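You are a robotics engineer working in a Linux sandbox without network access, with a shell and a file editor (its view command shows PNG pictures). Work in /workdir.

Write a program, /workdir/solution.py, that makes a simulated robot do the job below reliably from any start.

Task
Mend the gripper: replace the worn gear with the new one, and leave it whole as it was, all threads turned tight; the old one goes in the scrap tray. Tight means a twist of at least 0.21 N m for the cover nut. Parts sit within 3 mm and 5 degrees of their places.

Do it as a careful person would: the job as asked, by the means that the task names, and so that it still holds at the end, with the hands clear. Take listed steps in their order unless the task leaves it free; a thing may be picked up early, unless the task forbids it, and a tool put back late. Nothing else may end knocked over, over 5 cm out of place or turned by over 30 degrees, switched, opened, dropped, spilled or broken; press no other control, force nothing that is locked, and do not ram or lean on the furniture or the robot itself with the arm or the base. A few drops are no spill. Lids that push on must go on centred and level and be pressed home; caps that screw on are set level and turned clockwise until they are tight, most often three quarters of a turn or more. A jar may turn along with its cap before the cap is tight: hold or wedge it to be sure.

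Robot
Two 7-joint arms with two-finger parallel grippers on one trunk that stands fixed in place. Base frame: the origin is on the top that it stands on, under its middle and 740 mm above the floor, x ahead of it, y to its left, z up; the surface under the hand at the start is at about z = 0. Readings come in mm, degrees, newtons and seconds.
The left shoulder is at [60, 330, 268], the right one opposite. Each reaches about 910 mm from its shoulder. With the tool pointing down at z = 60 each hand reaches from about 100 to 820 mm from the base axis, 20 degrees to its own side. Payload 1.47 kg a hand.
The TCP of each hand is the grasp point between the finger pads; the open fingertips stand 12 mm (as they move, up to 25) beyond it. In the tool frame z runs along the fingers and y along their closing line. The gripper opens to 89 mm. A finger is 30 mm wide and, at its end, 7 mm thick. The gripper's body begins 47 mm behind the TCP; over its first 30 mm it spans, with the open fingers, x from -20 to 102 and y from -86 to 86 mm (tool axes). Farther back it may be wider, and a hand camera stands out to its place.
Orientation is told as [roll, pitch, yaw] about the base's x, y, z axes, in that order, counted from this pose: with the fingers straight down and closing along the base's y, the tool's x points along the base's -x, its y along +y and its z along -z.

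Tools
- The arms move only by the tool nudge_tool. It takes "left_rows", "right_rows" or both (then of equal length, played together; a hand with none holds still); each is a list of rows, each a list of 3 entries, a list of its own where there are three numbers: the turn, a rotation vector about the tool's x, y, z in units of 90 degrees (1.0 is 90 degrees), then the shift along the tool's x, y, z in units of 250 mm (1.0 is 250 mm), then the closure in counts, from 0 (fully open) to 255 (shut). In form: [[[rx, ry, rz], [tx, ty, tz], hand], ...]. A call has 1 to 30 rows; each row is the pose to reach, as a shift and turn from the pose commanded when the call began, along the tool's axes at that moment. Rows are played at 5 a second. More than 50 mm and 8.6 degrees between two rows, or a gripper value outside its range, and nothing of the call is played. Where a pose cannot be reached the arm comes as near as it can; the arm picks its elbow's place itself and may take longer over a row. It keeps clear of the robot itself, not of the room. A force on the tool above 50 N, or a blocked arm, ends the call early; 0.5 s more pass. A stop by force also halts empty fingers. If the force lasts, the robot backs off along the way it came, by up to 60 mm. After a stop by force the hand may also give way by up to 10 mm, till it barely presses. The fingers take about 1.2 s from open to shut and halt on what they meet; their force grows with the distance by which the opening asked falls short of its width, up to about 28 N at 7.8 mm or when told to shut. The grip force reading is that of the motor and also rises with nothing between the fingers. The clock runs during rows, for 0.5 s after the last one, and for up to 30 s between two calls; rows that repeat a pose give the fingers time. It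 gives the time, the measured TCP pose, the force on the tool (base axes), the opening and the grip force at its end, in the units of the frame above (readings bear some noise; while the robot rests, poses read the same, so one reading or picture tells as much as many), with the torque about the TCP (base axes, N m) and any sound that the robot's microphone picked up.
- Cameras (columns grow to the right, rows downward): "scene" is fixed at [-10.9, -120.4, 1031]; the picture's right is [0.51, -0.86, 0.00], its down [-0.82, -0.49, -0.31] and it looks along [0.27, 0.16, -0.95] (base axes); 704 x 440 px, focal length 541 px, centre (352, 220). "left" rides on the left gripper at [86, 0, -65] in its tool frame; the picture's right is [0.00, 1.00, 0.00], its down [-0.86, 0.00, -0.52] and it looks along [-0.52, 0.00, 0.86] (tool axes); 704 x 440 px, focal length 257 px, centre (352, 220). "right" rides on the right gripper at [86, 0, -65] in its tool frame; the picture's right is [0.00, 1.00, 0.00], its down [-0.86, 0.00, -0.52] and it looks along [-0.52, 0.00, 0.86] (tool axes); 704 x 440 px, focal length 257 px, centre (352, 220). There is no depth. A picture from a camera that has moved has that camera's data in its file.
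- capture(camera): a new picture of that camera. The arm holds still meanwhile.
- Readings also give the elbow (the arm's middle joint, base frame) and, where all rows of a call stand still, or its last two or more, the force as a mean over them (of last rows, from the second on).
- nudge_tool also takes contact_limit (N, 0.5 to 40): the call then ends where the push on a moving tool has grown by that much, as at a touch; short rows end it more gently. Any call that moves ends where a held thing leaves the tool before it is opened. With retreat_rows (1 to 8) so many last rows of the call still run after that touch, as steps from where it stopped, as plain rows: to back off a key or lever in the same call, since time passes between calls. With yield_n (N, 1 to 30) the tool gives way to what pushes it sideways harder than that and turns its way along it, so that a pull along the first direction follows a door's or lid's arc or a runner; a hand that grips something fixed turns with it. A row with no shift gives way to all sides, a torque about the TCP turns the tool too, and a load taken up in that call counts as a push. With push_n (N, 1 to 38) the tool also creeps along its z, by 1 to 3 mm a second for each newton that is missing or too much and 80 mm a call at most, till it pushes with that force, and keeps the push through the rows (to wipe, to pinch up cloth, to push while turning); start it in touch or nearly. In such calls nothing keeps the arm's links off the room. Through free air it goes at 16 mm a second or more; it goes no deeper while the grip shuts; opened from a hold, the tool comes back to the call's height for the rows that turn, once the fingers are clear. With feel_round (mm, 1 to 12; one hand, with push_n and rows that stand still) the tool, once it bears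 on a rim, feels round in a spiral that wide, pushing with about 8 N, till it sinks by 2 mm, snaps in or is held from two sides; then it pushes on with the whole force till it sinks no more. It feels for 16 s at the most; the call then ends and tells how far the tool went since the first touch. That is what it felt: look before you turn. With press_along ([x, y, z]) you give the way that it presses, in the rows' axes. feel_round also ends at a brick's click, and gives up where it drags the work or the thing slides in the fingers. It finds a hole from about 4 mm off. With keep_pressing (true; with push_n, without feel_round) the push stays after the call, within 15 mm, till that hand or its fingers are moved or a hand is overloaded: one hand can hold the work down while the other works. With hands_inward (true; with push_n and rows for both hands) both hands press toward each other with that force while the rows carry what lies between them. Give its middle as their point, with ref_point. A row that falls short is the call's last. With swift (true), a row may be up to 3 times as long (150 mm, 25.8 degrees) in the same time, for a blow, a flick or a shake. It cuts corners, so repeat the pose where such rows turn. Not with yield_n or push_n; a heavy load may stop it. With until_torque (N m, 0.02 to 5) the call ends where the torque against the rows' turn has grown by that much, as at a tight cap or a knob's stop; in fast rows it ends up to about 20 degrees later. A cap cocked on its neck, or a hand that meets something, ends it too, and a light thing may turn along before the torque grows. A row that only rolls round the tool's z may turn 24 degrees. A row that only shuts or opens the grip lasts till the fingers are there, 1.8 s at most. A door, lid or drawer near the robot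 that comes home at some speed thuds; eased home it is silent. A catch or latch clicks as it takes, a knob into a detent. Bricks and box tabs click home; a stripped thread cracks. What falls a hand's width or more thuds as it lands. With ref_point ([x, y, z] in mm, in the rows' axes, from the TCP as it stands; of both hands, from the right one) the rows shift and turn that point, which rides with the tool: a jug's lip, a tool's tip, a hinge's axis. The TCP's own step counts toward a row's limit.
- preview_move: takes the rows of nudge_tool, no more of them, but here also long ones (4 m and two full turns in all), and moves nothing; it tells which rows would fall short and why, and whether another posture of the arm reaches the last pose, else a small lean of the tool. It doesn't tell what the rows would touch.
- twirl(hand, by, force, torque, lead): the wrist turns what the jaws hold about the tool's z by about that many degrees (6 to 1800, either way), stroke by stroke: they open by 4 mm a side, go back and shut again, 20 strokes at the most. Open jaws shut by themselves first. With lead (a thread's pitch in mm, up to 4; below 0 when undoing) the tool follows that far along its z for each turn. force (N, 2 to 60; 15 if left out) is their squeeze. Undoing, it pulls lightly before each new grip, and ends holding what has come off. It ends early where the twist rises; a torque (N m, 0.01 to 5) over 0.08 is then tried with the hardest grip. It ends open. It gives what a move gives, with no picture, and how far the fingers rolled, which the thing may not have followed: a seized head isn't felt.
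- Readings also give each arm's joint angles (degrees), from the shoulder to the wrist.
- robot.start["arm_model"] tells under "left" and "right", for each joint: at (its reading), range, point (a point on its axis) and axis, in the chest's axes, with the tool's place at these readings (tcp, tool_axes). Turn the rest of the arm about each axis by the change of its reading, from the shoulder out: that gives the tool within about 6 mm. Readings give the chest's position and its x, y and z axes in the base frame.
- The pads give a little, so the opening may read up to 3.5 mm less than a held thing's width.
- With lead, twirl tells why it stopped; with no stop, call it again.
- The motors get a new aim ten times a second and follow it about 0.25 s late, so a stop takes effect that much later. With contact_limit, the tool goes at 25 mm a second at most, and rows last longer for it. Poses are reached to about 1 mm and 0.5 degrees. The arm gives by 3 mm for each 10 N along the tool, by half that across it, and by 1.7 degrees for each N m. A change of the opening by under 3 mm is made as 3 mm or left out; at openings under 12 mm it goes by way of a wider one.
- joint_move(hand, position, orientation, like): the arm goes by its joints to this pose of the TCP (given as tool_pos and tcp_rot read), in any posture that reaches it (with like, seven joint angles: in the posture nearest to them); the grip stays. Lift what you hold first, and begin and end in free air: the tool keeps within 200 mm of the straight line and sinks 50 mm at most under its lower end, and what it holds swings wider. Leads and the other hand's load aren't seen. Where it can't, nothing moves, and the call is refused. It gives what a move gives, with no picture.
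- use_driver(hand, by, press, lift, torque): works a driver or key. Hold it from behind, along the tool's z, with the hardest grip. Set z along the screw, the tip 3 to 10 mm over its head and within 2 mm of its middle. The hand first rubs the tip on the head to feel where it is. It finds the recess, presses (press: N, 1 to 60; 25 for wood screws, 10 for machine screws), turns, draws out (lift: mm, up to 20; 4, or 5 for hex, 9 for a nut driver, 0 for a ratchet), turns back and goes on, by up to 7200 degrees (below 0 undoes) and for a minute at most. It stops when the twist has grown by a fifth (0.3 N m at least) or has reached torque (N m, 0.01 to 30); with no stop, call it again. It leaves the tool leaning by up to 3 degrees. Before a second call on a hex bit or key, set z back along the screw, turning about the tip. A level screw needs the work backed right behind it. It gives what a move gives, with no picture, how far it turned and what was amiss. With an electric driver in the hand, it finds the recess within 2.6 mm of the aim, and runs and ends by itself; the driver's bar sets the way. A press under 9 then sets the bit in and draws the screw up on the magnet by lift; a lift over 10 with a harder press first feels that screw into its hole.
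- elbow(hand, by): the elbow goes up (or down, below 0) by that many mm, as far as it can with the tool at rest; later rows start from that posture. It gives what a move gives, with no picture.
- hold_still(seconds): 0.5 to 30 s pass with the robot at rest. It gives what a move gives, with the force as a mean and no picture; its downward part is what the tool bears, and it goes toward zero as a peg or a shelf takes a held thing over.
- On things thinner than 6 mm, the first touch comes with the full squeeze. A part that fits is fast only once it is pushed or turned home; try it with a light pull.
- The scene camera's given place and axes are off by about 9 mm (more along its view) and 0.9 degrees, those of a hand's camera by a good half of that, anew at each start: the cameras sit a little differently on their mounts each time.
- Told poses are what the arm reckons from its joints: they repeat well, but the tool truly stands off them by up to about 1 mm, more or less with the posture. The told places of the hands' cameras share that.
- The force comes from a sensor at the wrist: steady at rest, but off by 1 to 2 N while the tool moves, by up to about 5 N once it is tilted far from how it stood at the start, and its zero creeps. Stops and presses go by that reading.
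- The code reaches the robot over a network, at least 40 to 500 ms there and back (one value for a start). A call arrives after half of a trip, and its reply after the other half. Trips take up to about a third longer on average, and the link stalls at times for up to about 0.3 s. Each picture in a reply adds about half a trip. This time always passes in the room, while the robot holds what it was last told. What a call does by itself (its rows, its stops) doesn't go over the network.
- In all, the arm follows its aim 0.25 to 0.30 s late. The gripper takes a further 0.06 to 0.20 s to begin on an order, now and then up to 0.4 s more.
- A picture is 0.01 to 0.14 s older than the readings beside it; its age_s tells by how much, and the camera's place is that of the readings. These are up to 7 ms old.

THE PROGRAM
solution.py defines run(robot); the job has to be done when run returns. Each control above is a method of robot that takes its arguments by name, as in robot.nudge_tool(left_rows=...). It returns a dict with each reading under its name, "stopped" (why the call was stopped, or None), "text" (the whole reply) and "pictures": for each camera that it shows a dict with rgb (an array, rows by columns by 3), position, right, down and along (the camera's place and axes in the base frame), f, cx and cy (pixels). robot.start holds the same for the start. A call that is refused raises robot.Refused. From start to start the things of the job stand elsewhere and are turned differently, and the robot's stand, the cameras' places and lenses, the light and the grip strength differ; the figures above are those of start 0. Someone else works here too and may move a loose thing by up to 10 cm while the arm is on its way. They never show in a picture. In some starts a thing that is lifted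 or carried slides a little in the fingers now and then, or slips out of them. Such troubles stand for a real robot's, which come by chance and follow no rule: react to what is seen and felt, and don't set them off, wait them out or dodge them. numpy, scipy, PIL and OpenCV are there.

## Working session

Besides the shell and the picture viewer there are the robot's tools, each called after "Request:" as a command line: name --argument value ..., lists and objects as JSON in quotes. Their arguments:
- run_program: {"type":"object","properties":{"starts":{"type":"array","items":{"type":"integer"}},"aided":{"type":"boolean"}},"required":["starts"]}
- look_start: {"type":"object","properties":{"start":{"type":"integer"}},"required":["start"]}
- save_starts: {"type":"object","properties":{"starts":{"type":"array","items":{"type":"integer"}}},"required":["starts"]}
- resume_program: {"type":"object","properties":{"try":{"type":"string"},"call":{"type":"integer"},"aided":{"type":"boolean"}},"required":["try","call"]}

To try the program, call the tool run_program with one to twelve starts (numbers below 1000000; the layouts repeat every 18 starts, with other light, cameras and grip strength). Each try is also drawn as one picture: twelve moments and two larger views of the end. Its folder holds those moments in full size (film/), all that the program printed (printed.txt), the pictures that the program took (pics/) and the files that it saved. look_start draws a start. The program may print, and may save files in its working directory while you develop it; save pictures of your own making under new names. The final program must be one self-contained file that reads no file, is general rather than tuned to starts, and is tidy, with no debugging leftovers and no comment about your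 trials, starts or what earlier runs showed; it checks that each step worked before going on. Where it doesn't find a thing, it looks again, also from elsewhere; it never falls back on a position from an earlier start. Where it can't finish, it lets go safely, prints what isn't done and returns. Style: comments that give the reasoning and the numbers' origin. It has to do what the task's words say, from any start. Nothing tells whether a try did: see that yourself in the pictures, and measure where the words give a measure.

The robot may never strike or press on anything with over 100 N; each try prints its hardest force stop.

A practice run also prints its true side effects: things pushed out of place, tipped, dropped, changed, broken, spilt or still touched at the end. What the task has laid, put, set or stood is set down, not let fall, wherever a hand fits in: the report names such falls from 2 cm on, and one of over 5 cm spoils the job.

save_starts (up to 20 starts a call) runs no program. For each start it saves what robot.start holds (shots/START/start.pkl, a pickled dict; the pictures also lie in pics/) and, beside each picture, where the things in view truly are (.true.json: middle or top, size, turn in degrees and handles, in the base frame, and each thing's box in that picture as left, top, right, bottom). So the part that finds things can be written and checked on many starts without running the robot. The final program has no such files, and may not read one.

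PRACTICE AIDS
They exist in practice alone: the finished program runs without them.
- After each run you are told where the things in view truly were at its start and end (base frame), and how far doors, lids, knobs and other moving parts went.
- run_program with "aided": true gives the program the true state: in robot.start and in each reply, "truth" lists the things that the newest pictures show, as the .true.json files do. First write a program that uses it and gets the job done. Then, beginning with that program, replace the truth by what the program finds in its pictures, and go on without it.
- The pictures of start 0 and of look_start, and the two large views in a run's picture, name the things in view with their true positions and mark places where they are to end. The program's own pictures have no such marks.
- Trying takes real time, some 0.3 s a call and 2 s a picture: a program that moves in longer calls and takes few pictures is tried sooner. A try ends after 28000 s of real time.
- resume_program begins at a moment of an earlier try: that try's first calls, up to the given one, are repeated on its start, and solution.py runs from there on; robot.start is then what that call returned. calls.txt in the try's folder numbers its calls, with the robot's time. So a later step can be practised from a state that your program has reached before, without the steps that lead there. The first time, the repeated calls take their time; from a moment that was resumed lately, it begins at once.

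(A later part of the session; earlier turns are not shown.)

```bash
cd /workdir; cat dev/p3_hand.py; sed -n 1,330p dev/p4_job.py
```

```text
# ---------------------------------------------------------------------------- the arms

# Level reach from the shoulder with the tool upright, from the arm's model with a margin.
# Each degree of lean takes the wrist 4.3 mm outward, and so both limits inward.
NEAR, FAR, GAIN_BY_LEAN, MOST_LEAN = 235.0, 670.0, 4.3, 32.0
ROLL_RANGE = 140.0                      # of the last joint's 175; the elbow's drift takes the rest
TOOL_LENGTH = 210.0                     # from the wrist's middle to the TCP
SHUT = 255


class Hand:
    """One arm, moved in base coordinates."""

    def __init__(self, robot, side):
        self.robot, self.side = robot, side
        self.sign = 1 if side == "left" else -1
        start = robot.start
        self.shoulder = (np.array(start["chest position"]) + np.array(start["chest axes"]).T
                         @ start["arm_model"][side]["point"][0])
        self.closure, self.held = 0, None
        self.read(start)
        self.aim_p, self.aim_R = self.p, self.R
        picture = start["pictures"][side]
        self.camera_place = self.R.T @ (picture["position"] - self.p)
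        told_axes = np.c_[picture["right"], picture["down"], picture["along"]]
        self.camera_axes = Rotation.from_matrix(self.R.T @ told_axes).as_matrix()
        self.mount = np.zeros(6)        # the camera's true shift and turn from that told place
        self.table_tint = None

    def read(self, reply):
        """Takes a reply's readings. Gives why its call stopped, or None."""
        self.p = np.array(reply[self.side + "_tool_pos"], float)
        angles = reply[self.side + "_tcp_rot"]
        self.R = Rotation.from_euler("xyz", angles, degrees=True).as_matrix() @ DOWN
        self.yaw, self.lean = float(angles[2]), math.hypot(*angles[:2])
        self.opening = float(reply[self.side + "_gripper_width"])
        self.roll = float(reply[self.side + "_joint angles"][6])
        self.elbow = np.array(reply[self.side + "_elbow"], float)
        return reply.get("stopped")

    def reaches(self, place, lean=0.0):
        """Also for an array of places. Near the other shoulder the arm would have to duck."""
        own, other = (np.linalg.norm(place[..., :2] - self.shoulder[:2] * (1, k), axis=-1) for k in (1, -1))
        wrist = own + GAIN_BY_LEAN * lean
        return (wrist > NEAR - 1) & (wrist < FAR) & (other > 210)

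    def lean_for(self, place):
        return float(np.clip((NEAR - apart(place, self.shoulder)) / GAIN_BY_LEAN, 0, MOST_LEAN))

    def drawn_in(self, place, z):
        """Over that place at height z, or as near to it as the arm's length allows there."""
        far = math.sqrt(FAR ** 2 - (z + TOOL_LENGTH - self.shoulder[2]) ** 2)
        return at_height(self.shoulder + (place[:3] - self.shoulder) * min(1, far / apart(place, self.shoulder)), z)

    def facing(self, place):
        """The yaw with the camera beyond the place: the last joint is then in mid range,
        and a lean takes the wrist straight away from the shoulder."""
        return bearing(place[:2] - self.shoulder[:2]) + 180

    def turn_to(self, place, yaw):
        """The turn to that yaw which suits the last joint, and that joint's angle after it."""
        swing = wrap(self.facing(place) - self.facing(self.p))
        roll = wrap(self.roll + self.sign * (yaw - self.yaw - swing))
        return self.sign * (roll - self.roll) + swing, roll

    def play(self, poses, **options):
        """One call through these poses. Gives why it stopped, or None."""
        rows = [[(to_rotvec(self.aim_R.T @ R) / 90).tolist(), (self.aim_R.T @ (p - self.aim_p) / 250).tolist(),
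                 self.closure] for p, R in poses]
        stopped = self.read(self.robot.nudge_tool(**{self.side + "_rows": rows}, **options))
        # Rows count from the commanded pose, which is never told. The measured one is off it
        # by half a millimetre of stick and slip, so only a part of a small error is believed.
        place, axes = poses[-1]
        trust = 1.0 if stopped or np.linalg.norm(self.p - place) > 1.5 else 0.35
        self.aim_p = place + trust * (self.p - place)
        self.aim_R = axes @ from_rotvec(trust * to_rotvec(axes.T @ self.R))
        if self.held and self.opening < self.held.width / 3:
            raise Dropped()
        return stopped

    def follow(self, places, yaw=None, lean=None, step=35.0, **options):
        """Along straight lines through the places, by step a row, taking up the yaw and the
        lean (about the fingers' closing line) on the way. Gives why it stopped, or None."""
        first_yaw = bearing(self.aim_R[:, 1]) - 90
        turn = 0.0 if yaw is None else self.turn_to(places[-1], yaw)[0] + wrap(self.yaw - first_yaw)
        tilt = to_rotvec(tool_axes(first_yaw).T @ self.aim_R)
        change = np.zeros(3) if lean is None else (0, -lean, 0) - tilt
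        corners = np.array([self.aim_p, *places], float)
        lengths = np.r_[0, np.cumsum(np.linalg.norm(np.diff(corners, axis=0), axis=1) + 1e-6)]
        # A row may turn by 8.6 degrees at the most.
        count = math.ceil(max(lengths[-1] / step, (abs(turn) + np.linalg.norm(change)) / 7))
        poses = [(np.array([np.interp(share * lengths[-1], lengths, axis) for axis in corners.T]),
                  tool_axes(first_yaw + share * turn) @ from_rotvec(tilt + share * change))
                 for share in np.arange(1, count + 1) / count]
        for first in range(0, count, 24):               # 24 rows stay under half a turn
            chunk = poses[first:first + 24]
            stopped = self.play(chunk + chunk[-1:], **options)      # the arm lags by over a row
            if stopped:
                return stopped
            place, axes = chunk[-1]
            if np.linalg.norm(place - self.p) > 10 or np.linalg.norm(to_rotvec(axes.T @ self.R)) > 1.5:
                return "the arm fell short"
        return None

    def shift(self, rise, **options):
        """Straight up or down. Gives why it stopped, or None."""
        return self.follow([self.aim_p + rise * UP], **options)

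    def use(self, control, **arguments):
        """Calls a control that moves the arm by itself."""
        reply = control(hand=self.side, **arguments)
        self.read(reply)
        self.aim_p, self.aim_R = self.p, self.R
        return reply

    def go(self, places, yaw=None, lean=None, step=35.0):
        """A move through free air; if it is stopped, one more try at a creeping pace."""
        if self.follow(places, yaw, lean, step):
            rest = [at_height(self.p, max(self.p[2], *(p[2] for p in places))), *places[-2:]]
            stopped = self.follow(rest, yaw, lean, 5.0, contact_limit=15)
            if stopped:
                raise GiveUp(f"the {self.side} arm's way is not free ({stopped})")

    def travel(self, place, yaw=None, lean=0.0):
        """Up, across and down, so that the hand crosses at the greater of the two heights."""
        top = max(self.p[2], place[2])
        if top > self.p[2] + 3:
            self.go([self.drawn_in(self.p, top)])
        self.go([self.drawn_in(place, top), place], yaw, lean)
        if self.elbow[2] < self.shoulder[2] + 100:      # sagging further, it could sweep the table
            self.use(self.robot.elbow, by=200)

    def stay(self, **options):
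        return self.play([(self.aim_p, self.aim_R)] * 2, **options)

    def open(self, opening):
        self.held, self.closure = None, round(SHUT * (1 - opening / FULL_OPENING))
        self.stay()

    def shut(self):
        self.closure = SHUT
        self.stay()

    def twirl(self, **arguments):
        """Gives why it stopped (an empty text for no stop) and how far the fingers rolled."""
        self.held = None
        reply = self.use(self.robot.twirl, **arguments)
        stopped = reply["stopped"] or ""
        self.closure = SHUT if "still held" in stopped else round(SHUT * (1 - self.opening / FULL_OPENING))
        return stopped, abs(float(reply["fingers rolled"]))


# ---------------------------------------------------------------------------- the things

HIGH = 380.0                    # TCP height well above the leaflet, the tallest thing (265)
LOOK_UP = 115.0                 # TCP above a part's foot for a close look; clears the fixture too
CARRY_LOW = 38.0                # a carried part's foot clears the tray's rim (30) ...
CARRY_HIGH = FIXTURE_TOP + 8    # ... and the fixture only where it has to
TRAY_FLOOR = 4.0
TIGHT = 0.26                    # N m: the 0.21 asked for, and the wrist sensor's error
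THREAD_PITCH = 1.0
THREAD_TURN = 360 * (THREAD_START - NUT_SEAT) / THREAD_PITCH
HAND_RADIUS = 95.0              # the gripper's body spans 86 mm to either side
POST_CLEARANCE = 160.0          # nearer to the trunk's post than this x, the forearm would meet it
ATTEMPTS = 6


class Thing:
    """Something loose, with the pose where it was last seen or put.
    It looks the same after a turn by `period`; None stands for any turn."""

    def __init__(self, name, colour, size, height, model, period):
        self.name, self.colour, self.size, self.height = name, colour, np.array(size), height
        self.model, self.period = model, period
        self.oblong = size[0] != size[1]
        self.radius = math.hypot(*size) / 2 if self.oblong else size[0] / 2
        self.pose = None

    def distance(self, places):
        """Level distance from its outline; 0 within it."""
        local = (places[..., :2] - self.pose[:2]) @ rot_z(self.pose[5])[:2, :2]
        if self.oblong:
            return np.linalg.norm(np.maximum(abs(local) - self.size / 2, 0), axis=-1)
        return np.maximum(np.linalg.norm(local, axis=-1) - self.radius, 0)


class Part(Thing):
    """Gripped by something round, `width` across, with the fingertips `tip` above its foot.
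    In the gripper it sits at `y` and height `seat`, on a pin or studs that end at `entry`."""

    def __init__(self, name, colour, size, height, model, period, width, tip, y, seat, entry):
        super().__init__(name, colour, size, height, model, period)
        self.width, self.grip_height = width, tip + tip_reach(width)
        self.y, self.seat, self.entry = y, seat, entry
        self.in_hand = None             # its place and axes in the tool's frame


def make_gear(name, colour):
    return Part(name, colour, (35, 35), 8, GEAR, 30, width=18, tip=12, y=0, seat=GEAR_SEAT, entry=PIN_TOP)


def make_nut(name, stud):
    return Part(name, "brass", (28, 28), 12, NUT, None, width=27.5, tip=3.5, y=stud, seat=NUT_SEAT, entry=STUD_TOP)


class Job:
    def __init__(self, robot):
        self.hands = [Hand(robot, "left"), Hand(robot, "right")]
        self.main = self.helper = self.fixture = None
        self.table = np.zeros(GRID_SHAPE, bool)         # where bare table has been seen
        self.tray = Thing("scrap tray", "red", (100, 130), 22, TRAY, 180)
        self.cover = Part("cover", "teal", (76, 146), 5, COVER, 180,
                          width=36, tip=7.5, y=0, seat=COVER_SEAT, entry=STUD_TOP)
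        self.worn, self.new = make_gear("worn gear", "brass"), make_gear("new gear", "grey")
        self.nuts = [make_nut("first nut", STUDS[0]), make_nut("second nut", STUDS[1])]
        self.things = [self.tray, self.cover, self.worn, self.new, *self.nuts]
        self.obstructed = []                            # places and yaws where fingers met something

    # ------------------------------------------------------------------------ places

    def on_fixture(self, y, z, turn=0.0):
        return level_pose(self.fixture[:3] + rot_z(self.fixture[5]) @ (0, y, 0), self.fixture[2] + z,
                          self.fixture[5] + turn)

    def home(self, part):
        return self.on_fixture(part.y, part.seat)

    def from_fixture(self, places):
        """Level distance from the fixture's outline; 0 within it."""
        local = (np.asarray(places)[..., :2] - self.fixture[:2]) @ rot_z(self.fixture[5])[:2, :2]
        return np.linalg.norm(local - np.clip(local, *FIXTURE_EXTENT), axis=-1)

    def room(self, but):
        """For each grid cell, the distance to anything but bare table and that one thing."""
        free = self.table.copy()
        if but.pose is not None:
            free |= but.distance(GRID) < 25             # what it hides, seen aslant
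        others = [thing.distance(GRID) for thing in self.things if thing is not but and thing.pose is not None]
        return np.min([depth_within(tidied(free, cv2.MORPH_CLOSE, 5)), self.from_fixture(GRID), *others], axis=0)

    def headroom(self):
        """For each grid cell, the distance to what may be tall, like the leaflet: any large
        patch that is neither bare table nor one of the job's things."""
        known = [self.from_fixture(GRID), *(thing.distance(GRID) for thing in self.things if thing.pose is not None)]
        low = tidied(self.table, cv2.MORPH_OPEN, 7) | (np.min(known, axis=0) < 25)
        return depth_within(tidied(low, cv2.MORPH_CLOSE, 15))

    def free_spot(self, part, hand, lean=0.0, wanted=50.0):
        """A pose on bare table, near to the fixture, with room for the part and the open
        fingers; if it can be had, as much room as wanted."""
        def distance(place):
            return np.linalg.norm(GRID - place[:2], axis=2)

        def lack(values, wanted):
            return 5 * np.maximum(wanted - values, 0)
        room, headroom = self.room(part), self.headroom()
        usable = hand.reaches(GRID, lean) & (depth_within(self.main.reaches(GRID)) > 15)
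        usable &= (GRID[..., 0] > POST_CLEARANCE) & (headroom > HAND_RADIUS)
        cost = distance(self.home(part)) + distance(hand.p) + lack(GRID[..., 0], POST_CLEARANCE + 25)
        cost += lack(headroom, HAND_RADIUS + 35) + lack(distance(self.rest_spot(self.helper)), 260)
        # An oblong part counts as two discs, one round each of its ends. The open fingers need
        # 45 mm unless the hand is free to choose its yaw, which a leaning one is not.
        needed = max(12 + (part.size[0] / math.sqrt(2) if part.oblong else part.radius), 45 if lean else 0)
        yaws = self.fixture[5] + np.array([0, 90]) if part.oblong and not lean else [self.held_pose(hand)[5]]
        options = []
        for yaw in yaws:
            end = rot_z(yaw)[:2, 1] * (part.size[1] - part.size[0]) / 2
            space = np.minimum(room[cell_of(GRID + end)], room[cell_of(GRID - end)])
            costs = np.where(usable & (space > needed), cost + 3 * lack(space, wanted), np.inf)
            options.append((costs.min(), level_pose(GRID.reshape(-1, 2)[costs.argmin()], 0, yaw)))
        least, pose = min(options, key=lambda option: option[0])
        if least == np.inf:
            raise GiveUp(f"there is no room to lay down the {part.name}")
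        return pose

    def route(self, hand, spot, lean):
        """Places from the held part to that spot, round a corner if that keeps it over bare
        table: whatever falls there stays upright and harms nothing."""
        start, end = self.held_pose(hand)[:2], spot[:2]
        room, headroom = self.room(hand.held), self.headroom()

        def cost(line):
            cells = cell_of(line)
            barred = ~hand.reaches(line, np.linspace(hand.lean, lean, len(line)))
            barred |= (headroom[cells] < HAND_RADIUS) | (line[:, 0] < POST_CLEARANCE)
            weights = 1 + 10 * (room[cells] < hand.held.radius + 5) + 100 * barred
            return np.linalg.norm(np.diff(line, axis=0), axis=1) @ weights[1:]
        offsets = np.linspace(-0.5, 0.5, 11) * apart(start, end)
        corners = [(start + end) / 2 + offset for offset in itertools.product(offsets, offsets)]
        return min((np.vstack([np.linspace(start, corner, 30), np.linspace(corner, end, 30)]) for corner in corners),
                   key=cost)

    def lookout(self, hand, place, z):
        """The nearest spot to that place, at height z, where the hand is free to turn."""
        usable = hand.reaches(GRID) & (GRID[..., 0] > POST_CLEARANCE) & (self.headroom() > HAND_RADIUS + 10)
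        distances = np.where(usable, np.linalg.norm(GRID - place[:2], axis=2), np.inf)
        return hand.drawn_in(at_height(GRID.reshape(-1, 2)[distances.argmin()], z), z)

    def rest_spot(self, hand):
        """High up and far from the fixture, but well within the table: walls stand at its edges."""
        contours = cv2.findContours(np.uint8(self.table), cv2.RETR_EXTERNAL, cv2.CHAIN_APPROX_SIMPLE)[0]
        edge = np.float32(GRID_CORNER + GRID_STEP * cv2.convexHull(max(contours, key=cv2.contourArea))[..., ::-1])

        def merit(spot):
            inside = cv2.pointPolygonTest(edge, (spot[0], spot[1]), True)
            return apart(spot, self.fixture) - 5 * max(0, 150 - inside)
        return max((at_height(hand.shoulder + rot_z(angle) @ (290, 0, 0), HIGH) for angle in range(-40, 41, 5)),
                   key=merit)

    def rest(self, hand):
        spot = self.rest_spot(hand)
        hand.travel(spot, hand.facing(spot) - hand.sign * 130)      # the camera on the robot's side

    def roomiest(self, hand, thing, place, yaws):
        """Of these yaws at that place, the one with room for the open fingers and for the
        gripper's body, which is felt for at the corners of its outline."""
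        room, headroom = self.room(thing), self.headroom()
        probes = np.array([(0, 30), (0, -30), (102, 30), (102, -30), (0, 86), (0, -86), (-45, 0)])

        def merit(yaw):
            spots = place[:2] + probes @ tool_axes(yaw)[:2, :2].T
            fingers = min(room[cell_of(spots[:2])].min(), 15)
            body = min(headroom[cell_of(spots[2:])].min(), 20) + min(self.from_fixture(spots[2:]).min(), 15) / 2
            met = sum(apart(place, where) < 10 and abs(wrap(yaw - tried, 180)) < 25 for where, tried in self.obstructed)
            awkward = hand.turn_to(place, yaw)[0] if hand.held else wrap(yaw - hand.facing(place))
            return 4 * fingers + 2 * body - abs(awkward) / 10 - 60 * met
        return max(yaws, key=merit)

    def sidestep(self, part, yaw):
        """The pads are 30 mm wide, so they can take a part well off their middle. Gives the
        shift that keeps the open fingers' corners off what the part lies next to."""
        room, axes, half = self.room(part), tool_axes(yaw), part.width / 2
        corners = np.array(list(itertools.product((-16, 16), (-half - 19, -half, half, half + 19), [0]))) @ axes.T
        return max((step * axes[:, 0] for step in (0, -5, 5, -10, 10)),
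                   key=lambda shift: min(room[cell_of(part.pose[:3] + corners + shift)].min(), 3))

    def stance(self, hand, thing):
        """Yaw and lean for gripping a thing where it lies."""
        facing, lean = hand.facing(thing.pose), hand.lean_for(thing.pose)
        if lean > 0 or thing is self.tray:
            return facing, lean
        turns = np.arange(-120, 121, 15)
        if thing.oblong:                # the wrist must also reach the yaw that puts it back
            turns = wrap(thing.pose[5] - self.fixture[5]) / 2 + np.arange(-45, 46, 15)
        return self.roomiest(hand, thing, thing.pose, facing + turns), 0.0

    # ------------------------------------------------------------------------ looking

    def look(self, hand):
        shot = Shot(hand)
        self.table |= shot.mask("table", 0)
        return shot

    def survey(self):
        """Finds the fixture, the tray and the new gear from high up, and shares out the work."""
        # Both hands start near these spots, from which they see the table's whole width.
        for x, y, turn in ((260, 190, 135), (260, 190, 45), (300, 260, -45)):
            for hand in self.hands:
                spot = np.array([x, hand.sign * y, HIGH])
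                hand.travel(spot, hand.facing(spot) - hand.sign * turn)
            shots = [self.look(hand) for hand in self.hands]
            if self.fixture is None:
                self.fixture = self.spot_fixture(shots)
            for thing, shot in itertools.product((self.tray, self.new), shots):
                if thing.pose is None:
                    thing.pose = self.spot(shot, thing)
            if all(pose is not None for pose in (self.fixture, self.tray.pose, self.new.pose)):
                break
        else:
            raise GiveUp("the gripper, the tray or the new gear is not to be seen")

        def margin(hand):
            distances = [apart(self.home(nut), hand.shoulder) for nut in self.nuts]
            return min(min(distances) - NEAR, FAR - max(distances), FAR - apart(self.tray.pose, hand.shoulder))
        self.helper, self.main = sorted(self.hands, key=margin)
        if margin(self.main) < 0:
            raise GiveUp("neither arm reaches both the gripper and the tray")
        self.rest(self.helper)
        self.fixture = self.calibrate(self.main, WHOLE, ((0, 220, -120), (-62, 125, -110), (62, 125, -30),
                                                         (-90, 150, 30), (62, 150, 110), (0, 125, 70)))
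        for part in (self.cover, self.worn, *self.nuts):
            part.pose = self.home(part)

    def spot_fixture(self, shots):
        """The leaflet shows it too, but only the real one fits the model at its true size."""
        fits = [fit([shot], WHOLE, pose + (0, 0, 0, 0, 0, turn), (15, 15, 10, 2, 2, 6), (14, 8, 4, 2, 1.5))
                for shot in shots for pose in shot.blobs("teal", COVER_SEAT + 5, self.cover.size)
                for turn in (0, 180)]
        pose, _, support = max(fits, key=lambda result: result[2], default=(None, None, 0))
        return level_pose(pose, 0, pose[5]) if support > 0.6 else None

    def calibrate(self, hand, model, views):
        """Turning the hand over the fixture moves the camera's error round, but not the
        fixture: so one fit to all the views (y, height, turn) gives both. Gives the fixture's pose."""
        # The told camera places are off by about 5 mm and half a degree. From high up that
        # misplaces the fixture by up to 25 mm, while a fit finds home from 15 mm off.
        guesses = [self.fixture + (x, y, 0, 0, 0, 0) for x, y in itertools.product((0, -15, 15), repeat=2)]
        for rise in (0, 40):
            shots = []
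            for y, z, turn in views:
                place = self.on_fixture(y, z + rise)[:3]
                hand.travel(place, hand.facing(place) + hand.sign * turn)
                shots.append(self.look(hand))
            fits = [fit(shots, model, guess, (10, 10, 0.5, 0, 0, 3), (24, 16, 8, 4, 2, 1.5, 1.5), (6, 6, 6, 1, 1, 1))
                    for guess in guesses]
            pose, mount, support = max(fits, key=lambda result: result[2])
            if support > model.enough:
                hand.mount = mount
                return pose
        raise GiveUp(f"the {hand.side} camera's pictures do not fit the gripper")

    def measure(self, shot, thing, pose, slack=3.0):
        """The pose of a thing that stands level within slack of that pose, and the fit's support."""
        reaches = (3 + 2 * slack, 4, 2, 1.5)
        if thing.model is GEAR:         # one tooth looks like the next: try all phases first
            shifts, reaches = np.arange(-slack, slack + 1, 1.5), (2, 1.5, 1.5)
            pose = best_of([shot], GEAR, [pose + (x, y, 0, 0, 0, turn) for x, y, turn
                                          in itertools.product(shifts, shifts, range(-15, 15, 5))])
        pose, _, support = fit([shot], thing.model, pose, (5, 5, 0, 0, 0, 8 if thing.period else 0), reaches)
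        return pose, support

    def spot(self, shot, thing):
        """The thing's pose on the table, from that picture; None if it is not there."""
        others = [other for other in self.things if other is not thing and other.pose is not None]
        poses = [pose for pose in shot.blobs(thing.colour, thing.height, thing.size)
                 if all(apart(pose, other.pose) > 15 for other in others if other.colour == thing.colour)
                 and min(apart(pose, hand.shoulder) for hand in self.hands) < FAR]
        if thing.pose is not None:
            poses.sort(key=lambda pose: apart(pose, thing.pose))
        for pose in poses:
            pose, support = self.measure(shot, thing, pose)
            if support > thing.model.enough:
                if thing.oblong and thing.pose is not None:         # keep track of which end is which
                    pose[5] = thing.pose[5] + wrap(pose[5] - thing.pose[5], 180)
                return pose
        return None

    def find(self, hand, thing):
        """Looks at a thing from close by till it is where the hand expects it, since others
        move things. Gives False if it has got out of this hand's reach."""
        height = CARRY_LOW + hand.held.grip_height if hand.held else LOOK_UP
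        wider_views = [(120, 0), (120, 100), (220, -100)]       # rise and turn
        misses = 0
        for _ in range(10):
            if not hand.reaches(thing.pose, hand.lean_for(thing.pose)):
                return False
            if misses:
                rise, turn = wider_views[misses - 1]
                place = self.lookout(hand, thing.pose, height + rise)
                hand.travel(place, hand.facing(place) + turn)
            else:
                hand.travel(at_height(thing.pose, height), *self.stance(hand, thing))
            pose = self.spot(self.look(hand), thing)
            if pose is None:
                misses += 1
                if misses > len(wider_views):
                    if thing is self.tray:
                        break
                    self.salvage(hand, thing)       # it may have toppled
                    misses = 0
                continue
            settled = misses == 0 and apart(pose, thing.pose) < 15
            thing.pose, misses = pose, 0
            if settled:
                return True
        raise GiveUp(f"the {thing.name} is not to be found")

    def hunt(self, hand, part):
        """The pose of a part that has fallen near its last one. Its height and tilt are not
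        known, so it takes three pictures; a second round from higher up sees farther."""
        twins = [twin.pose for twin in self.things if twin is not part and twin.pose is not None
                 and (twin.model is part.model or twin.colour == part.colour)]
        for z in (170, 290):
            place, shots = self.lookout(hand, part.pose, z), []
            for turn in (-70, 0, 70):
                hand.travel(place, hand.facing(place) + turn)
                shots.append(Shot(hand))
            pose = fit_top(shots, part, twins)
            if pose is None and part.model.discs:
                near, *others = (np.linalg.norm(GRID - pose[:2], axis=2) for pose in (part.pose, *twins))
                pose = fit_body(shots, part, (near < z) & (np.min([self.from_fixture(GRID) + 20, *others], axis=0) > 22))
```

```bash
cd /workdir; sed -n 331,780p dev/p4_job.py; cat dev/p9_debug.py dev/build.sh
```

```text
            if pose is not None:
                if part.oblong:         # keep track of which end is which
                    pose[5] = part.pose[5] + wrap(pose[5] - part.pose[5], 180)
                return pose
        raise GiveUp(f"the {part.name} is not to be found")

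    def held_pose(self, hand):
        place, axes = hand.held.in_hand
        return pose_of(hand.p + hand.R @ place, hand.R @ axes)

    def note_grip(self, hand, part, pose):
        hand.held, part.pose = part, None
        part.in_hand = hand.R.T @ (pose[:3] - hand.p), hand.R.T @ axes_of(pose)

    def sits_in_hand(self, shot):
        """Whether the picture shows the held part where it was gripped, to about 2 mm."""
        part, pose = shot.hand.held, self.held_pose(shot.hand)
        seen, _, support = fit([shot], part.model, pose, (3, 3, 2, 3, 3, 5 if part.period else 0), (6, 3, 2, 1.5))
        if part.oblong:                 # its round hub may turn in the fingers; the long edges tell by how much
            pose[5] = seen[5]
            self.note_grip(shot.hand, part, pose)
        edges, pixels, _ = shot.trace(part.model, pose)
        moved = shot.project(edges[:, :3] @ axes_of(seen).T + seen[:3]) - pixels
        return support > 0.42 and np.sqrt((moved ** 2).sum(axis=1).mean()) < 4.5

    def sits_home(self, part):
        """Whether a look from above shows the part in its place, rather than stuck higher up.
        The pin or the studs fix it sideways, so one picture tells its height."""
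        hand, home = self.main, self.home(part)
        hand.travel(at_height(home, part.seat + LOOK_UP - 20), hand.facing(home))
        shot, fits = Shot(hand), []
        for rise in (0, 5, 10):
            pose = best_of([shot], part.model, [home + (0, 0, rise, 0, 0, turn)
                                                for turn in (range(-15, 15, 5) if part.model is GEAR else [0])])
            fits.append(fit([shot], part.model, pose, (0.5, 0.5, 3, 0, 0, 3 if part.period else 0), (4, 2, 1.5)))
        pose, _, support = max(fits, key=lambda result: result[2])
        return support > 0.4 and np.linalg.norm(pose[:3] - home[:3]) < 2.5

    # ------------------------------------------------------------------------ handling

    def reach_for(self, hand, part, yaw, lean=0.0):
        """Brings the open fingers round the part. Gives False if they meet something."""
        # If tool or part is aslant, a finger's lower corner drops by half its width times the sine.
        tip = part.grip_height - tip_reach(part.width) + 13 * math.sin(math.radians(lean + tilt_of(part.pose)))
        place = part.pose[:3] + tip * axes_of(part.pose)[:, 2] - tip_reach(part.width) * tool_axes(yaw, lean)[:, 2]
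        if part.pose[2] < 5:
            place += self.sidestep(part, yaw)
        hand.open(part.width + 20)
        hand.travel(at_height(place, max(place[2] + 30, LOOK_UP)), yaw, lean)
        if hand.follow([place], yaw, lean, step=5, contact_limit=8):
            self.obstructed.append((part.pose, yaw))
            return False
        return True

    def grip(self, hand, part, yaw, lean=0.0):
        """Gives whether the fingers hold the part."""
        if self.reach_for(hand, part, yaw, lean):
            hand.shut()
            if -4 < hand.opening - part.width < 2:      # the pads give by up to 3.5 mm
                centred = part.pose[:3] - hand.R[:, 1] * ((part.pose[:3] - hand.p) @ hand.R[:, 1])
                self.note_grip(hand, part, np.r_[centred, part.pose[3:]])
                return True
        self.let_go(hand, part)
        return False

    def let_go(self, hand, part):
        hand.open(part.width + 20)
        hand.go([at_height(hand.p, max(LOOK_UP, hand.p[2] + 45))], step=20)

    def pick(self, part):
        """The main hand takes a part from the table, upright. What it cannot reach so is
        first laid within its reach."""
        for _ in range(ATTEMPTS):
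            if not (self.main.reaches(part.pose) and self.find(self.main, part) and self.main.reaches(part.pose)):
                self.bring_near(part)
            elif self.grip(self.main, part, self.main.yaw):
                if abs(part.in_hand[0][0]) < 3:
                    return
                self.put_aside(self.main)       # where there is room to take it by its middle
        raise GiveUp(f"the {part.name} cannot be gripped")

    def bring_near(self, part):
        hand = self.main if apart(part.pose, self.main.shoulder) < NEAR else self.helper
        if hand is self.helper:
            self.rest(self.main)
            if not hand.mount.any():
                self.calibrate(hand, PLATE, ((0, 200, -90), (0, 140, 0), (0, 140, 90)))
        if not self.find(hand, part):
            raise GiveUp(f"the {part.name} is out of reach")
        yaw, lean = self.stance(hand, part)
        if self.grip(hand, part, yaw, lean):
            self.put_aside(hand, lean)
        if hand is self.helper:
            self.rest(hand)

    def lift_out(self, hand):
        """Straight up till the held part is off its pin or studs, and gently: it may bind."""
        rise = CARRY_HIGH - self.held_pose(hand)[2]
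        if rise > 2 and hand.shift(rise, step=3, contact_limit=15):
            raise GiveUp(f"the {hand.held.name} is stuck")

    def carry(self, hand, spot, yaw, lean=0.0):
        """Takes the held part over that spot, no higher than it must be, lest it fall far."""
        line = self.route(hand, spot, lean)
        over = self.from_fixture(line) < max(hand.held.radius, 30) + 8
        heights = np.where(over[:-1] | over[1:], CARRY_HIGH, CARRY_LOW)
        rise = heights[0] - self.held_pose(hand)[2]
        if abs(rise) > 2:
            hand.go([hand.p + rise * UP], step=15)
        if heights[0] < heights[-1] and abs(wrap(yaw - hand.yaw)) > 30:     # a long turn is made low down
            hand.go([hand.aim_p], yaw)
        offset = tool_axes(yaw, lean) @ hand.held.in_hand[0]
        way = [at_height(place, z) - offset for *ends, z in zip(line, line[1:], heights) for place in ends]
        hand.go(way, yaw, lean, step=20)

    def lower(self, hand, foot):
        """Down till the held part touches. Gives how far above that height its foot is then."""
        def gap():
            return self.held_pose(hand)[2] - foot
        if gap() < 26 or not hand.shift(14 - gap(), step=5, contact_limit=5):
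            hand.shift(-5 - gap(), step=2, contact_limit=3.5)
        return gap()

    def lay_down(self, hand, lean=0.0):
        """Sets the held part on bare table."""
        part = hand.held
        for _ in range(ATTEMPTS):
            spot = self.free_spot(part, hand, lean)
            yaws = hand.facing(spot) + np.array([0] if lean else range(-120, 121, 15))
            if part.oblong:
                yaws = hand.yaw + spot[5] - self.held_pose(hand)[5] + np.array([0, 180])
            self.carry(hand, spot, self.roomiest(hand, part, spot, yaws), lean)
            if self.lower(hand, 0) < 13:        # it may have slid down by the fingers' overlap
                pose = self.held_pose(hand)
                part.pose = level_pose(pose, 0, pose[5])
                self.let_go(hand, part)
                return
            self.table[np.linalg.norm(GRID - spot[:2], axis=2) < part.radius + 20] = False     # taken since
        raise GiveUp(f"the {part.name} finds no bare table")

    def put_aside(self, hand, lean=0.0):
        """Sees to it that the held part ends on the table."""
        try:
            if self.from_fixture(hand.p) == 0:
                self.lift_out(hand)
            self.lay_down(hand, lean)
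        except Dropped:
            self.retrieve(hand)

    def retrieve(self, hand):
        """After a slip: gets the part back onto the table, upright."""
        part = hand.held
        part.pose, hand.held = self.held_pose(hand), None
        hand.go([at_height(hand.p, max(hand.p[2], LOOK_UP))], step=20)
        self.salvage(hand, part)

    def salvage(self, hand, part):
        for _ in range(2 * ATTEMPTS):
            hand.open(FULL_OPENING)
            expected, part.pose = part.pose, self.hunt(hand, part)
            if apart(part.pose, expected) > 70:         # too far off to be measured well
                continue
            height, tilt = part.pose[2], tilt_of(part.pose)
            if tilt < 7 and (height < 2.5 or part is self.worn and self.within_tray(part.pose)):
                part.pose = level_pose(part.pose, 0, part.pose[5])
                return
            if self.headroom()[cell_of(part.pose)] < 45 or not hand.reaches(part.pose, MOST_LEAN / 2):
                break
            if tilt > 25 and part.model.discs:
                self.tip_up(hand, part)
                continue
            yaw, lean = self.stance(hand, part)
            if self.grip(hand, part, yaw, lean):
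                self.put_aside(hand, lean)
                return
        raise GiveUp(f"the fallen {part.name} cannot be set upright")

    def tip_up(self, hand, part):
        """Takes a tumbled part by its rim and sets it down with the hand swung over. The
        gripper's body clears the table from 20 degrees on the camera's side to 60 on the other;
        that swing topples the part at least into its next resting tilt."""
        axis, tilt = axes_of(part.pose)[:, 2], tilt_of(part.pose)
        radius, foot, top = part.model.discs[0]
        middle = part.pose[:3] + axis * (foot + top) / 2
        yaw = bearing(axis) + 180 if tilt < 170 else self.stance(hand, part)[0]
        camera = middle + tool_axes(yaw) @ (100, 0, 0)
        lean = 20 if min(self.from_fixture(camera), self.headroom()[cell_of(camera)]) > 25 else 0
        # For gripping and carrying it counts as an upright lump as wide as that rim.
        lump = copy(part)
        lump.pose, lump.width = level_pose(middle), 2 * radius
        lump.grip_height = max(middle[2] - 11, 2) + tip_reach(lump.width)
        part.pose = None
        if not self.grip(hand, lump, yaw, lean):
            part.pose = lump.pose
            return
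        with suppress(Dropped):
            # The hand swings across the arm's direction, which keeps the wrist in mid range.
            spot, headroom = self.free_spot(lump, hand, wanted=140), self.headroom()
            yaws = hand.facing(spot) + np.array([-90, 90])
            wrists = np.array([spot[:3] - TOOL_LENGTH * tool_axes(yaw, -60)[:, 2] for yaw in yaws])
            yaw = yaws[np.minimum(headroom[cell_of(wrists)], self.from_fixture(wrists)).argmax()]
            self.carry(hand, spot, yaw, lean)
            lean = max(lean - tilt, -60)
            hand.follow([at_height(spot, 45) - tip_reach(lump.width) * tool_axes(yaw, lean)[:, 2]], yaw, lean, contact_limit=10)
            hand.shift(-45, step=2, contact_limit=4)
        part.pose = level_pose(hand.p + tip_reach(lump.width) * hand.R[:, 2])
        self.let_go(hand, lump)

    def within_tray(self, pose):
        return self.tray.distance(pose) == 0 and pose[2] < TRAY_FLOOR + 3

    def take_hold(self, part):
        """Grips the cover or a gear where it sits in the gripper."""
        hand = self.main
        for _ in range(ATTEMPTS):
            part.pose = self.home(part)
            if self.grip(hand, part, hand.facing(part.pose)):
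                return
        raise GiveUp(f"the {part.name} cannot be gripped")

    def insert(self, seat, turn):
        """Slides the held part over its pin or studs. Gives whether it went down to the seat."""
        hand = self.main
        part = hand.held
        target = self.on_fixture(part.y, seat, turn)

        def hand_yaw():
            """Near the middle of the wrist's range; the cover goes back the same way round."""
            facing = hand.facing(target)
            if part.period is None:
                return facing
            fitting = wrap(hand.yaw + target[5] - self.held_pose(hand)[5] - facing)
            return facing + (fitting if part.oblong and abs(fitting) < ROLL_RANGE else wrap(fitting, part.period))
        self.carry(hand, target, hand_yaw())
        shot = Shot(hand)
        if not self.sits_in_hand(shot):
            return False
        # The arm's own error changes with its posture, so the fixture is measured from this one.
        held = self.held_pose(hand)
        shot.screens.append((held[:3], axes_of(held), np.array([[(*(-part.size / 2), 0), (*(part.size / 2), part.height)]])))
        seen, _, support = fit([shot], PLATE, self.fixture, (0.5, 0.5, 0, 0, 0, 0.2))
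        if support > 0.85:
            target[:2] = (seen[:3] + axes_of(seen) @ (0, part.y, 0))[:2]
        yaw = hand_yaw()
        # The play is half a millimetre. The joints stick on small moves, so the last errors
        # are taken out while the hand sinks.
        for gap in (8, 5, 2.5):
            place = at_height(target, self.fixture[2] + part.entry + gap) - tool_axes(yaw) @ part.in_hand[0]
            if hand.follow([place], yaw, 0.0, step=3, contact_limit=5):
                break
        if self.lower(hand, target[2]) > 2:
            hand.stay(push_n=6, feel_round=3)
        return self.held_pose(hand)[2] - target[2] < 2

    def set_in(self, part, seat, turn=0.0):
        """Takes a part from the table into the gripper; the fingers stay on it. If it has slid
        in the fingers or does not go in, it is laid down and gripped anew."""
        for _ in range(ATTEMPTS):
            try:
                self.pick(part)
                if self.insert(seat, turn):
                    part.pose = self.on_fixture(part.y, seat, turn)
                    return
                self.put_aside(self.main)
            except Dropped:
                self.retrieve(self.main)
        raise GiveUp(f"the {part.name} does not go into its place")

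    # ------------------------------------------------------------------------ the steps

    def centre_on_nut(self, nut, foot):
        hand = self.main
        place = self.on_fixture(nut.y, foot + nut.grip_height)[:3]
        hand.go([place], hand.facing(place), 0.0, step=3)

    def pull_off(self, nut):
        """Tries the nut with a light pull. Gives whether it came off its thread."""
        hand = self.main
        hand.shut()
        if hand.shift(7, step=2, contact_limit=10):
            hand.open(nut.width + 15)
            self.centre_on_nut(nut, THREAD_START)
            return False
        return True

    def unscrew(self, nut):
        hand = self.main
        nut.pose = self.home(nut)
        if not self.reach_for(hand, nut, hand.facing(nut.pose)):
            raise GiveUp(f"the fingers do not get round the {nut.name}")
        turned = 0.0
        for _ in range(10):             # a call makes over two of the thread's six turns
            left = float(np.clip(THREAD_TURN + 180 - turned, 360, 1800))
            stopped, rolled = hand.twirl(by=-left, force=40, lead=-THREAD_PITCH)
            turned += rolled
            if "still held" in stopped:
                break
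            self.centre_on_nut(nut, min(NUT_SEAT + THREAD_PITCH * turned / 360, THREAD_START))
            if turned > THREAD_TURN and self.pull_off(nut):
                break
        else:
            raise GiveUp(f"the {nut.name} does not come off")
        self.note_grip(hand, nut, level_pose(hand.p, hand.p[2] - nut.grip_height))
        self.put_aside(hand)

    def take_off(self, part):
        self.take_hold(part)
        self.put_aside(self.main)

    def lies_in_tray(self):
        """Whether a look from above shows the worn gear within the tray's rim."""
        hand = self.main
        hand.open(FULL_OPENING)
        if not self.find(hand, self.tray):
            raise GiveUp("the tray is out of reach")
        brown = Shot(hand).mask(self.worn.colour, TRAY_FLOOR + self.worn.height)
        area = brown[self.tray.distance(GRID) == 0].sum() * GRID_STEP ** 2
        return area > math.pi * self.worn.radius ** 2 / 2

    def scrap_worn_gear(self):
        hand = self.main
        self.take_hold(self.worn)
        for _ in range(ATTEMPTS):
            try:
                if hand.held:
                    self.lift_out(hand)
                else:
                    self.pick(self.worn)
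                self.carry(hand, self.tray.pose, *self.stance(hand, self.tray))
                if not self.find(hand, self.tray):
                    raise GiveUp("the tray is out of reach")
                self.carry(hand, self.tray.pose, *self.stance(hand, self.tray))
                if self.lower(hand, TRAY_FLOOR) > 13:
                    self.put_aside(hand)
                    continue
                self.worn.pose = level_pose(self.held_pose(hand))
                self.let_go(hand, self.worn)
            except Dropped:
                self.retrieve(hand)
            if self.lies_in_tray():
                return
        raise GiveUp("the worn gear does not get into the tray")

    def mesh_phase(self):
        """How far the gear must be turned to suit the racks, told by where the jaws stand."""
        hand = self.main
        hand.travel(at_height(self.fixture, 170), self.fixture[5] - hand.sign * 90)
        shot, shifts = Shot(hand), []
        for jaw in JAWS:
            start = self.on_fixture(jaw, 0)
            pose, _, support = fit([shot], JAW, start, (4, 4, 0, 0, 0, 0), (8, 4, 2, 1.5))
            shifts.append(rot_z(start[5])[:, 1] @ (pose - start)[:3] if support > 0.5 else 0.0)
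        return math.degrees((shifts[1] - shifts[0]) / 2 / PITCH_RADIUS)

    def install(self, part):
        """Puts in the new gear or the cover."""
        for _ in range(3):
            self.set_in(part, part.seat, self.mesh_phase() if part is self.new else 0.0)
            self.let_go(self.main, part)
            if self.sits_home(part):
                return
            self.take_off(part)
        raise GiveUp(f"the {part.name} does not sit in its place")

    def set_jaws(self):
        """If the racks have been pushed along, the gear drives them back."""
        hand = self.main
        for _ in range(3):
            phase = self.mesh_phase()
            if abs(math.radians(phase)) * PITCH_RADIUS < 1.5:       # half of the 3 mm allowed
                return
            self.take_hold(self.new)
            hand.follow([hand.aim_p], hand.yaw - phase, until_torque=0.15)
            self.new.pose = self.home(self.new)
            self.let_go(hand, self.new)
        raise GiveUp("the jaws do not go back to their places")

    def tighten(self, nut):
        """Turns the nut down its stud. It counts as tight once the wrist has felt the twist
        twice running: a grip that has crept off the middle can feign it."""
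        turned, felt = 0.0, False
        for _ in range(10):
            stopped, rolled = self.main.twirl(by=1800, force=30, lead=THREAD_PITCH, torque=TIGHT)
            turned += rolled
            self.centre_on_nut(nut, max(THREAD_START - THREAD_PITCH * turned / 360, NUT_SEAT))
            if felt and "torque" in stopped:
                return True
            felt = "torque" in stopped
            if turned > 2 * THREAD_TURN and not felt:       # it has not taken the thread
                break
        return False

    def screw_on(self, nut):
        for _ in range(3):
            self.set_in(nut, THREAD_START)
            tight = self.tighten(nut)
            self.let_go(self.main, nut)
            if tight and self.sits_home(nut):
                nut.pose = self.home(nut)
                return
            self.unscrew(nut)
        raise GiveUp(f"the {nut.name} does not get tight")

    def fetch_new_gear(self):
        """Comes first, so that nothing is taken apart unless the new gear can be had."""
        for _ in range(ATTEMPTS):
            if self.main.reaches(self.new.pose):
                return
            self.bring_near(self.new)
        raise GiveUp("the new gear cannot be brought within reach")

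    def steps(self):
        return [("find the things", self.survey),
                ("fetch the new gear", self.fetch_new_gear),
                *((f"take off the {nut.name}", partial(self.unscrew, nut)) for nut in self.nuts),
                ("take off the cover", partial(self.take_off, self.cover)),
                ("scrap the worn gear", self.scrap_worn_gear),
                ("put in the new gear", partial(self.install, self.new)),
                ("check the jaws", self.set_jaws),
                ("put on the cover", partial(self.install, self.cover)),
                *((f"screw on the {nut.name}", partial(self.screw_on, nut)) for nut in self.nuts)]

    def stand_down(self):
        """Ends with nothing held and the hands clear."""
        for hand in self.hands:
            with suppress(GiveUp, Dropped, hand.robot.Refused):
                if hand.held:
                    self.put_aside(hand)
            with suppress(GiveUp, hand.robot.Refused):
                if hand.p[2] < LOOK_UP + NUT_SEAT:
                    hand.open(min(hand.opening + 15, FULL_OPENING))
                    hand.go([at_height(hand.p, 250)], step=20)


def run(robot):
    job = Job(robot)
    steps = job.steps()
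    try:
        while steps:
            steps[0][1]()
            steps.pop(0)
    except (GiveUp, robot.Refused) as reason:
        print(f"Stopped: {reason}. Not done: {', '.join(name for name, _ in steps)}.")
    job.stand_down()


# ======================= development harness (not part of the final file)
import pickle, traceback, functools, time as _time
np.set_printoptions(precision=2, suppress=True, linewidth=220)
_LOG = open("log.txt", "w"); _REC = []; _ST = {"t": 0, "depth": 0, "n": 0, "truth": None, "ctx": []}
def _log(*a):
    print(f"{_ST['n']:4d} {_ST['t']:6.1f}", "  " * _ST["depth"], *a, file=_LOG, flush=True)
def _fmt(x):
    if isinstance(x, (Hand,)): return x.side
    if isinstance(x, Thing): return x.name
    if isinstance(x, Shot): return f"shot{getattr(x,'n','')}"
    if isinstance(x, Model): return "model"
    if isinstance(x, (float, np.floating)): return f"{x:.2f}"
    if isinstance(x, (tuple, list)): return "(" + ",".join(_fmt(i) for i in x) + ")"
    return str(x)
class _Spy:
    def __init__(s, robot): s._r = robot; s.start = robot.start; s.Refused = robot.Refused
    def __getattr__(s, name):
        f = getattr(s._r, name)
        def call(**k):
            r = f(**k); _ST["n"] += 1; _ST["t"] = r.get("t", _ST["t"])
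            if name == "capture": _ST["truth"] = r.get("truth"); _ST["pic"] = r["pictures"][k["camera"]]; return r
            side = k.get("hand") or ("left" if "left_rows" in k else "right")
            extra = " | ".join(l for l in r["text"].split("\n") if not l.startswith(("left_", "right_", "chest", "t:", "right joints", "left joints", "truth")))
            opts = {a: b for a, b in k.items() if not a.endswith("_rows")}
            _log(f". {name[:5]} {side[0]} {len(k.get(side + '_rows', []))}r {opts or ''} p", r[side + "_tool_pos"], r[side + "_tcp_rot"], "w", r[side + "_gripper_width"],
                 "g", r[side + "_grip_force"], "F", r[side + "_contact_force"], "Tz", r[side + "_wrist_torque"][2], "e", round(r[side + "_elbow"][2]), "q", [round(q) for q in r[side + "_joint angles"]], extra[:260])
            return r
        return call
def _trace(cls, name):
    f = getattr(cls, name)
    @functools.wraps(f)
    def g(self, *a, **k):
        _log(f"> {name}", _fmt(a), k or ""); _ST["depth"] += 1; _ST["ctx"].append(name)
        try: r = f(self, *a, **k)
        except BaseException as e:
            _ST["depth"] -= 1; _ST["ctx"].pop(); _log(f"! {name}", repr(e)); raise
        _ST["depth"] -= 1; _ST["ctx"].pop()
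        if r is not None: _log(f"< {name}", _fmt(r))
        return r
    setattr(cls, name, g)
for _n, _f in list(vars(Job).items()):
    if callable(_f) and _n not in ("__init__", "on_fixture", "from_fixture", "room", "rest_spot", "headroom", "sidestep", "lookout", "route", "within_tray", "held_pose", "stance", "home", "steps", "roomiest", "look", "measure", "note_grip"): _trace(Job, _n)
_shot_init = Shot.__init__
def _si(self, hand):
    _shot_init(self, hand); self.n = _ST["n"]
    pic = dict(_ST["pic"]); pic.pop("rgb")
    held = hand.held
    _REC.append(dict(n=self.n, side=hand.side, pic=pic, p=hand.p, R=hand.R, w=hand.opening, mount=hand.mount.copy(), tint=hand.table_tint, ctx=list(_ST["ctx"]),
                     cam=(hand.camera_place, hand.camera_axes), truth=_ST["truth"], held=held and (held.name, held.in_hand), fixture=_ST["job"].fixture,
                     poses={t.name: t.pose for t in _ST["job"].things}))
    if _ST["truth"]:
        _log("  TRUE", "; ".join(f"{t['name']} {t['centre']} z{t['foot_top_z'][0]} y{t['yaw']} t{t['tilt']}" for t in _ST["truth"] if "centre" in t and any(k in t["name"] for k in ("gear", "cover", "tray"))).replace(".0", ""))
Shot.__init__ = _si
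_job_init = Job.__init__
def _ji(self, robot): _job_init(self, robot); _ST["job"] = self
Job.__init__ = _ji
_fit = fit
def fit(shots, model, pose, spread, *a, **k):
    r = _fit(shots, model, pose, spread, *a, **k)
    _log("  fit", _fmt(shots), [n for n, m in globals().items() if m is model], r[0], "d", r[0] - pose, f"sup {r[2]:.2f}", r[1] if len(shots) > 1 else "")
    return r
def _wrap(name):
    f = globals()[name]
    def g(*a, **k):
        r = f(*a, **k); _log(" ", name, r); return r
    globals()[name] = g
_wrap("fit_top"); _wrap("fit_body")
_run = run
def run(robot):
    try: _run(_Spy(robot))
    except Exception:
        print(traceback.format_exc()[-900:]); _log(traceback.format_exc())
    pickle.dump(_REC, open("rec.pkl", "wb"))
    print("calls", _ST["n"], "t", _ST["t"])
#!/bin/bash
# build.sh [clean]
cd /workdir/dev; cat p1_base.py p2_vision.py p3_hand.py p4_job.py > ../solution.py
[ "$1" = clean ] || cat p9_debug.py >> ../solution.py
python3 -m py_compile ../solution.py && wc -l ../solution.py; rm -rf ../__pycache__
```

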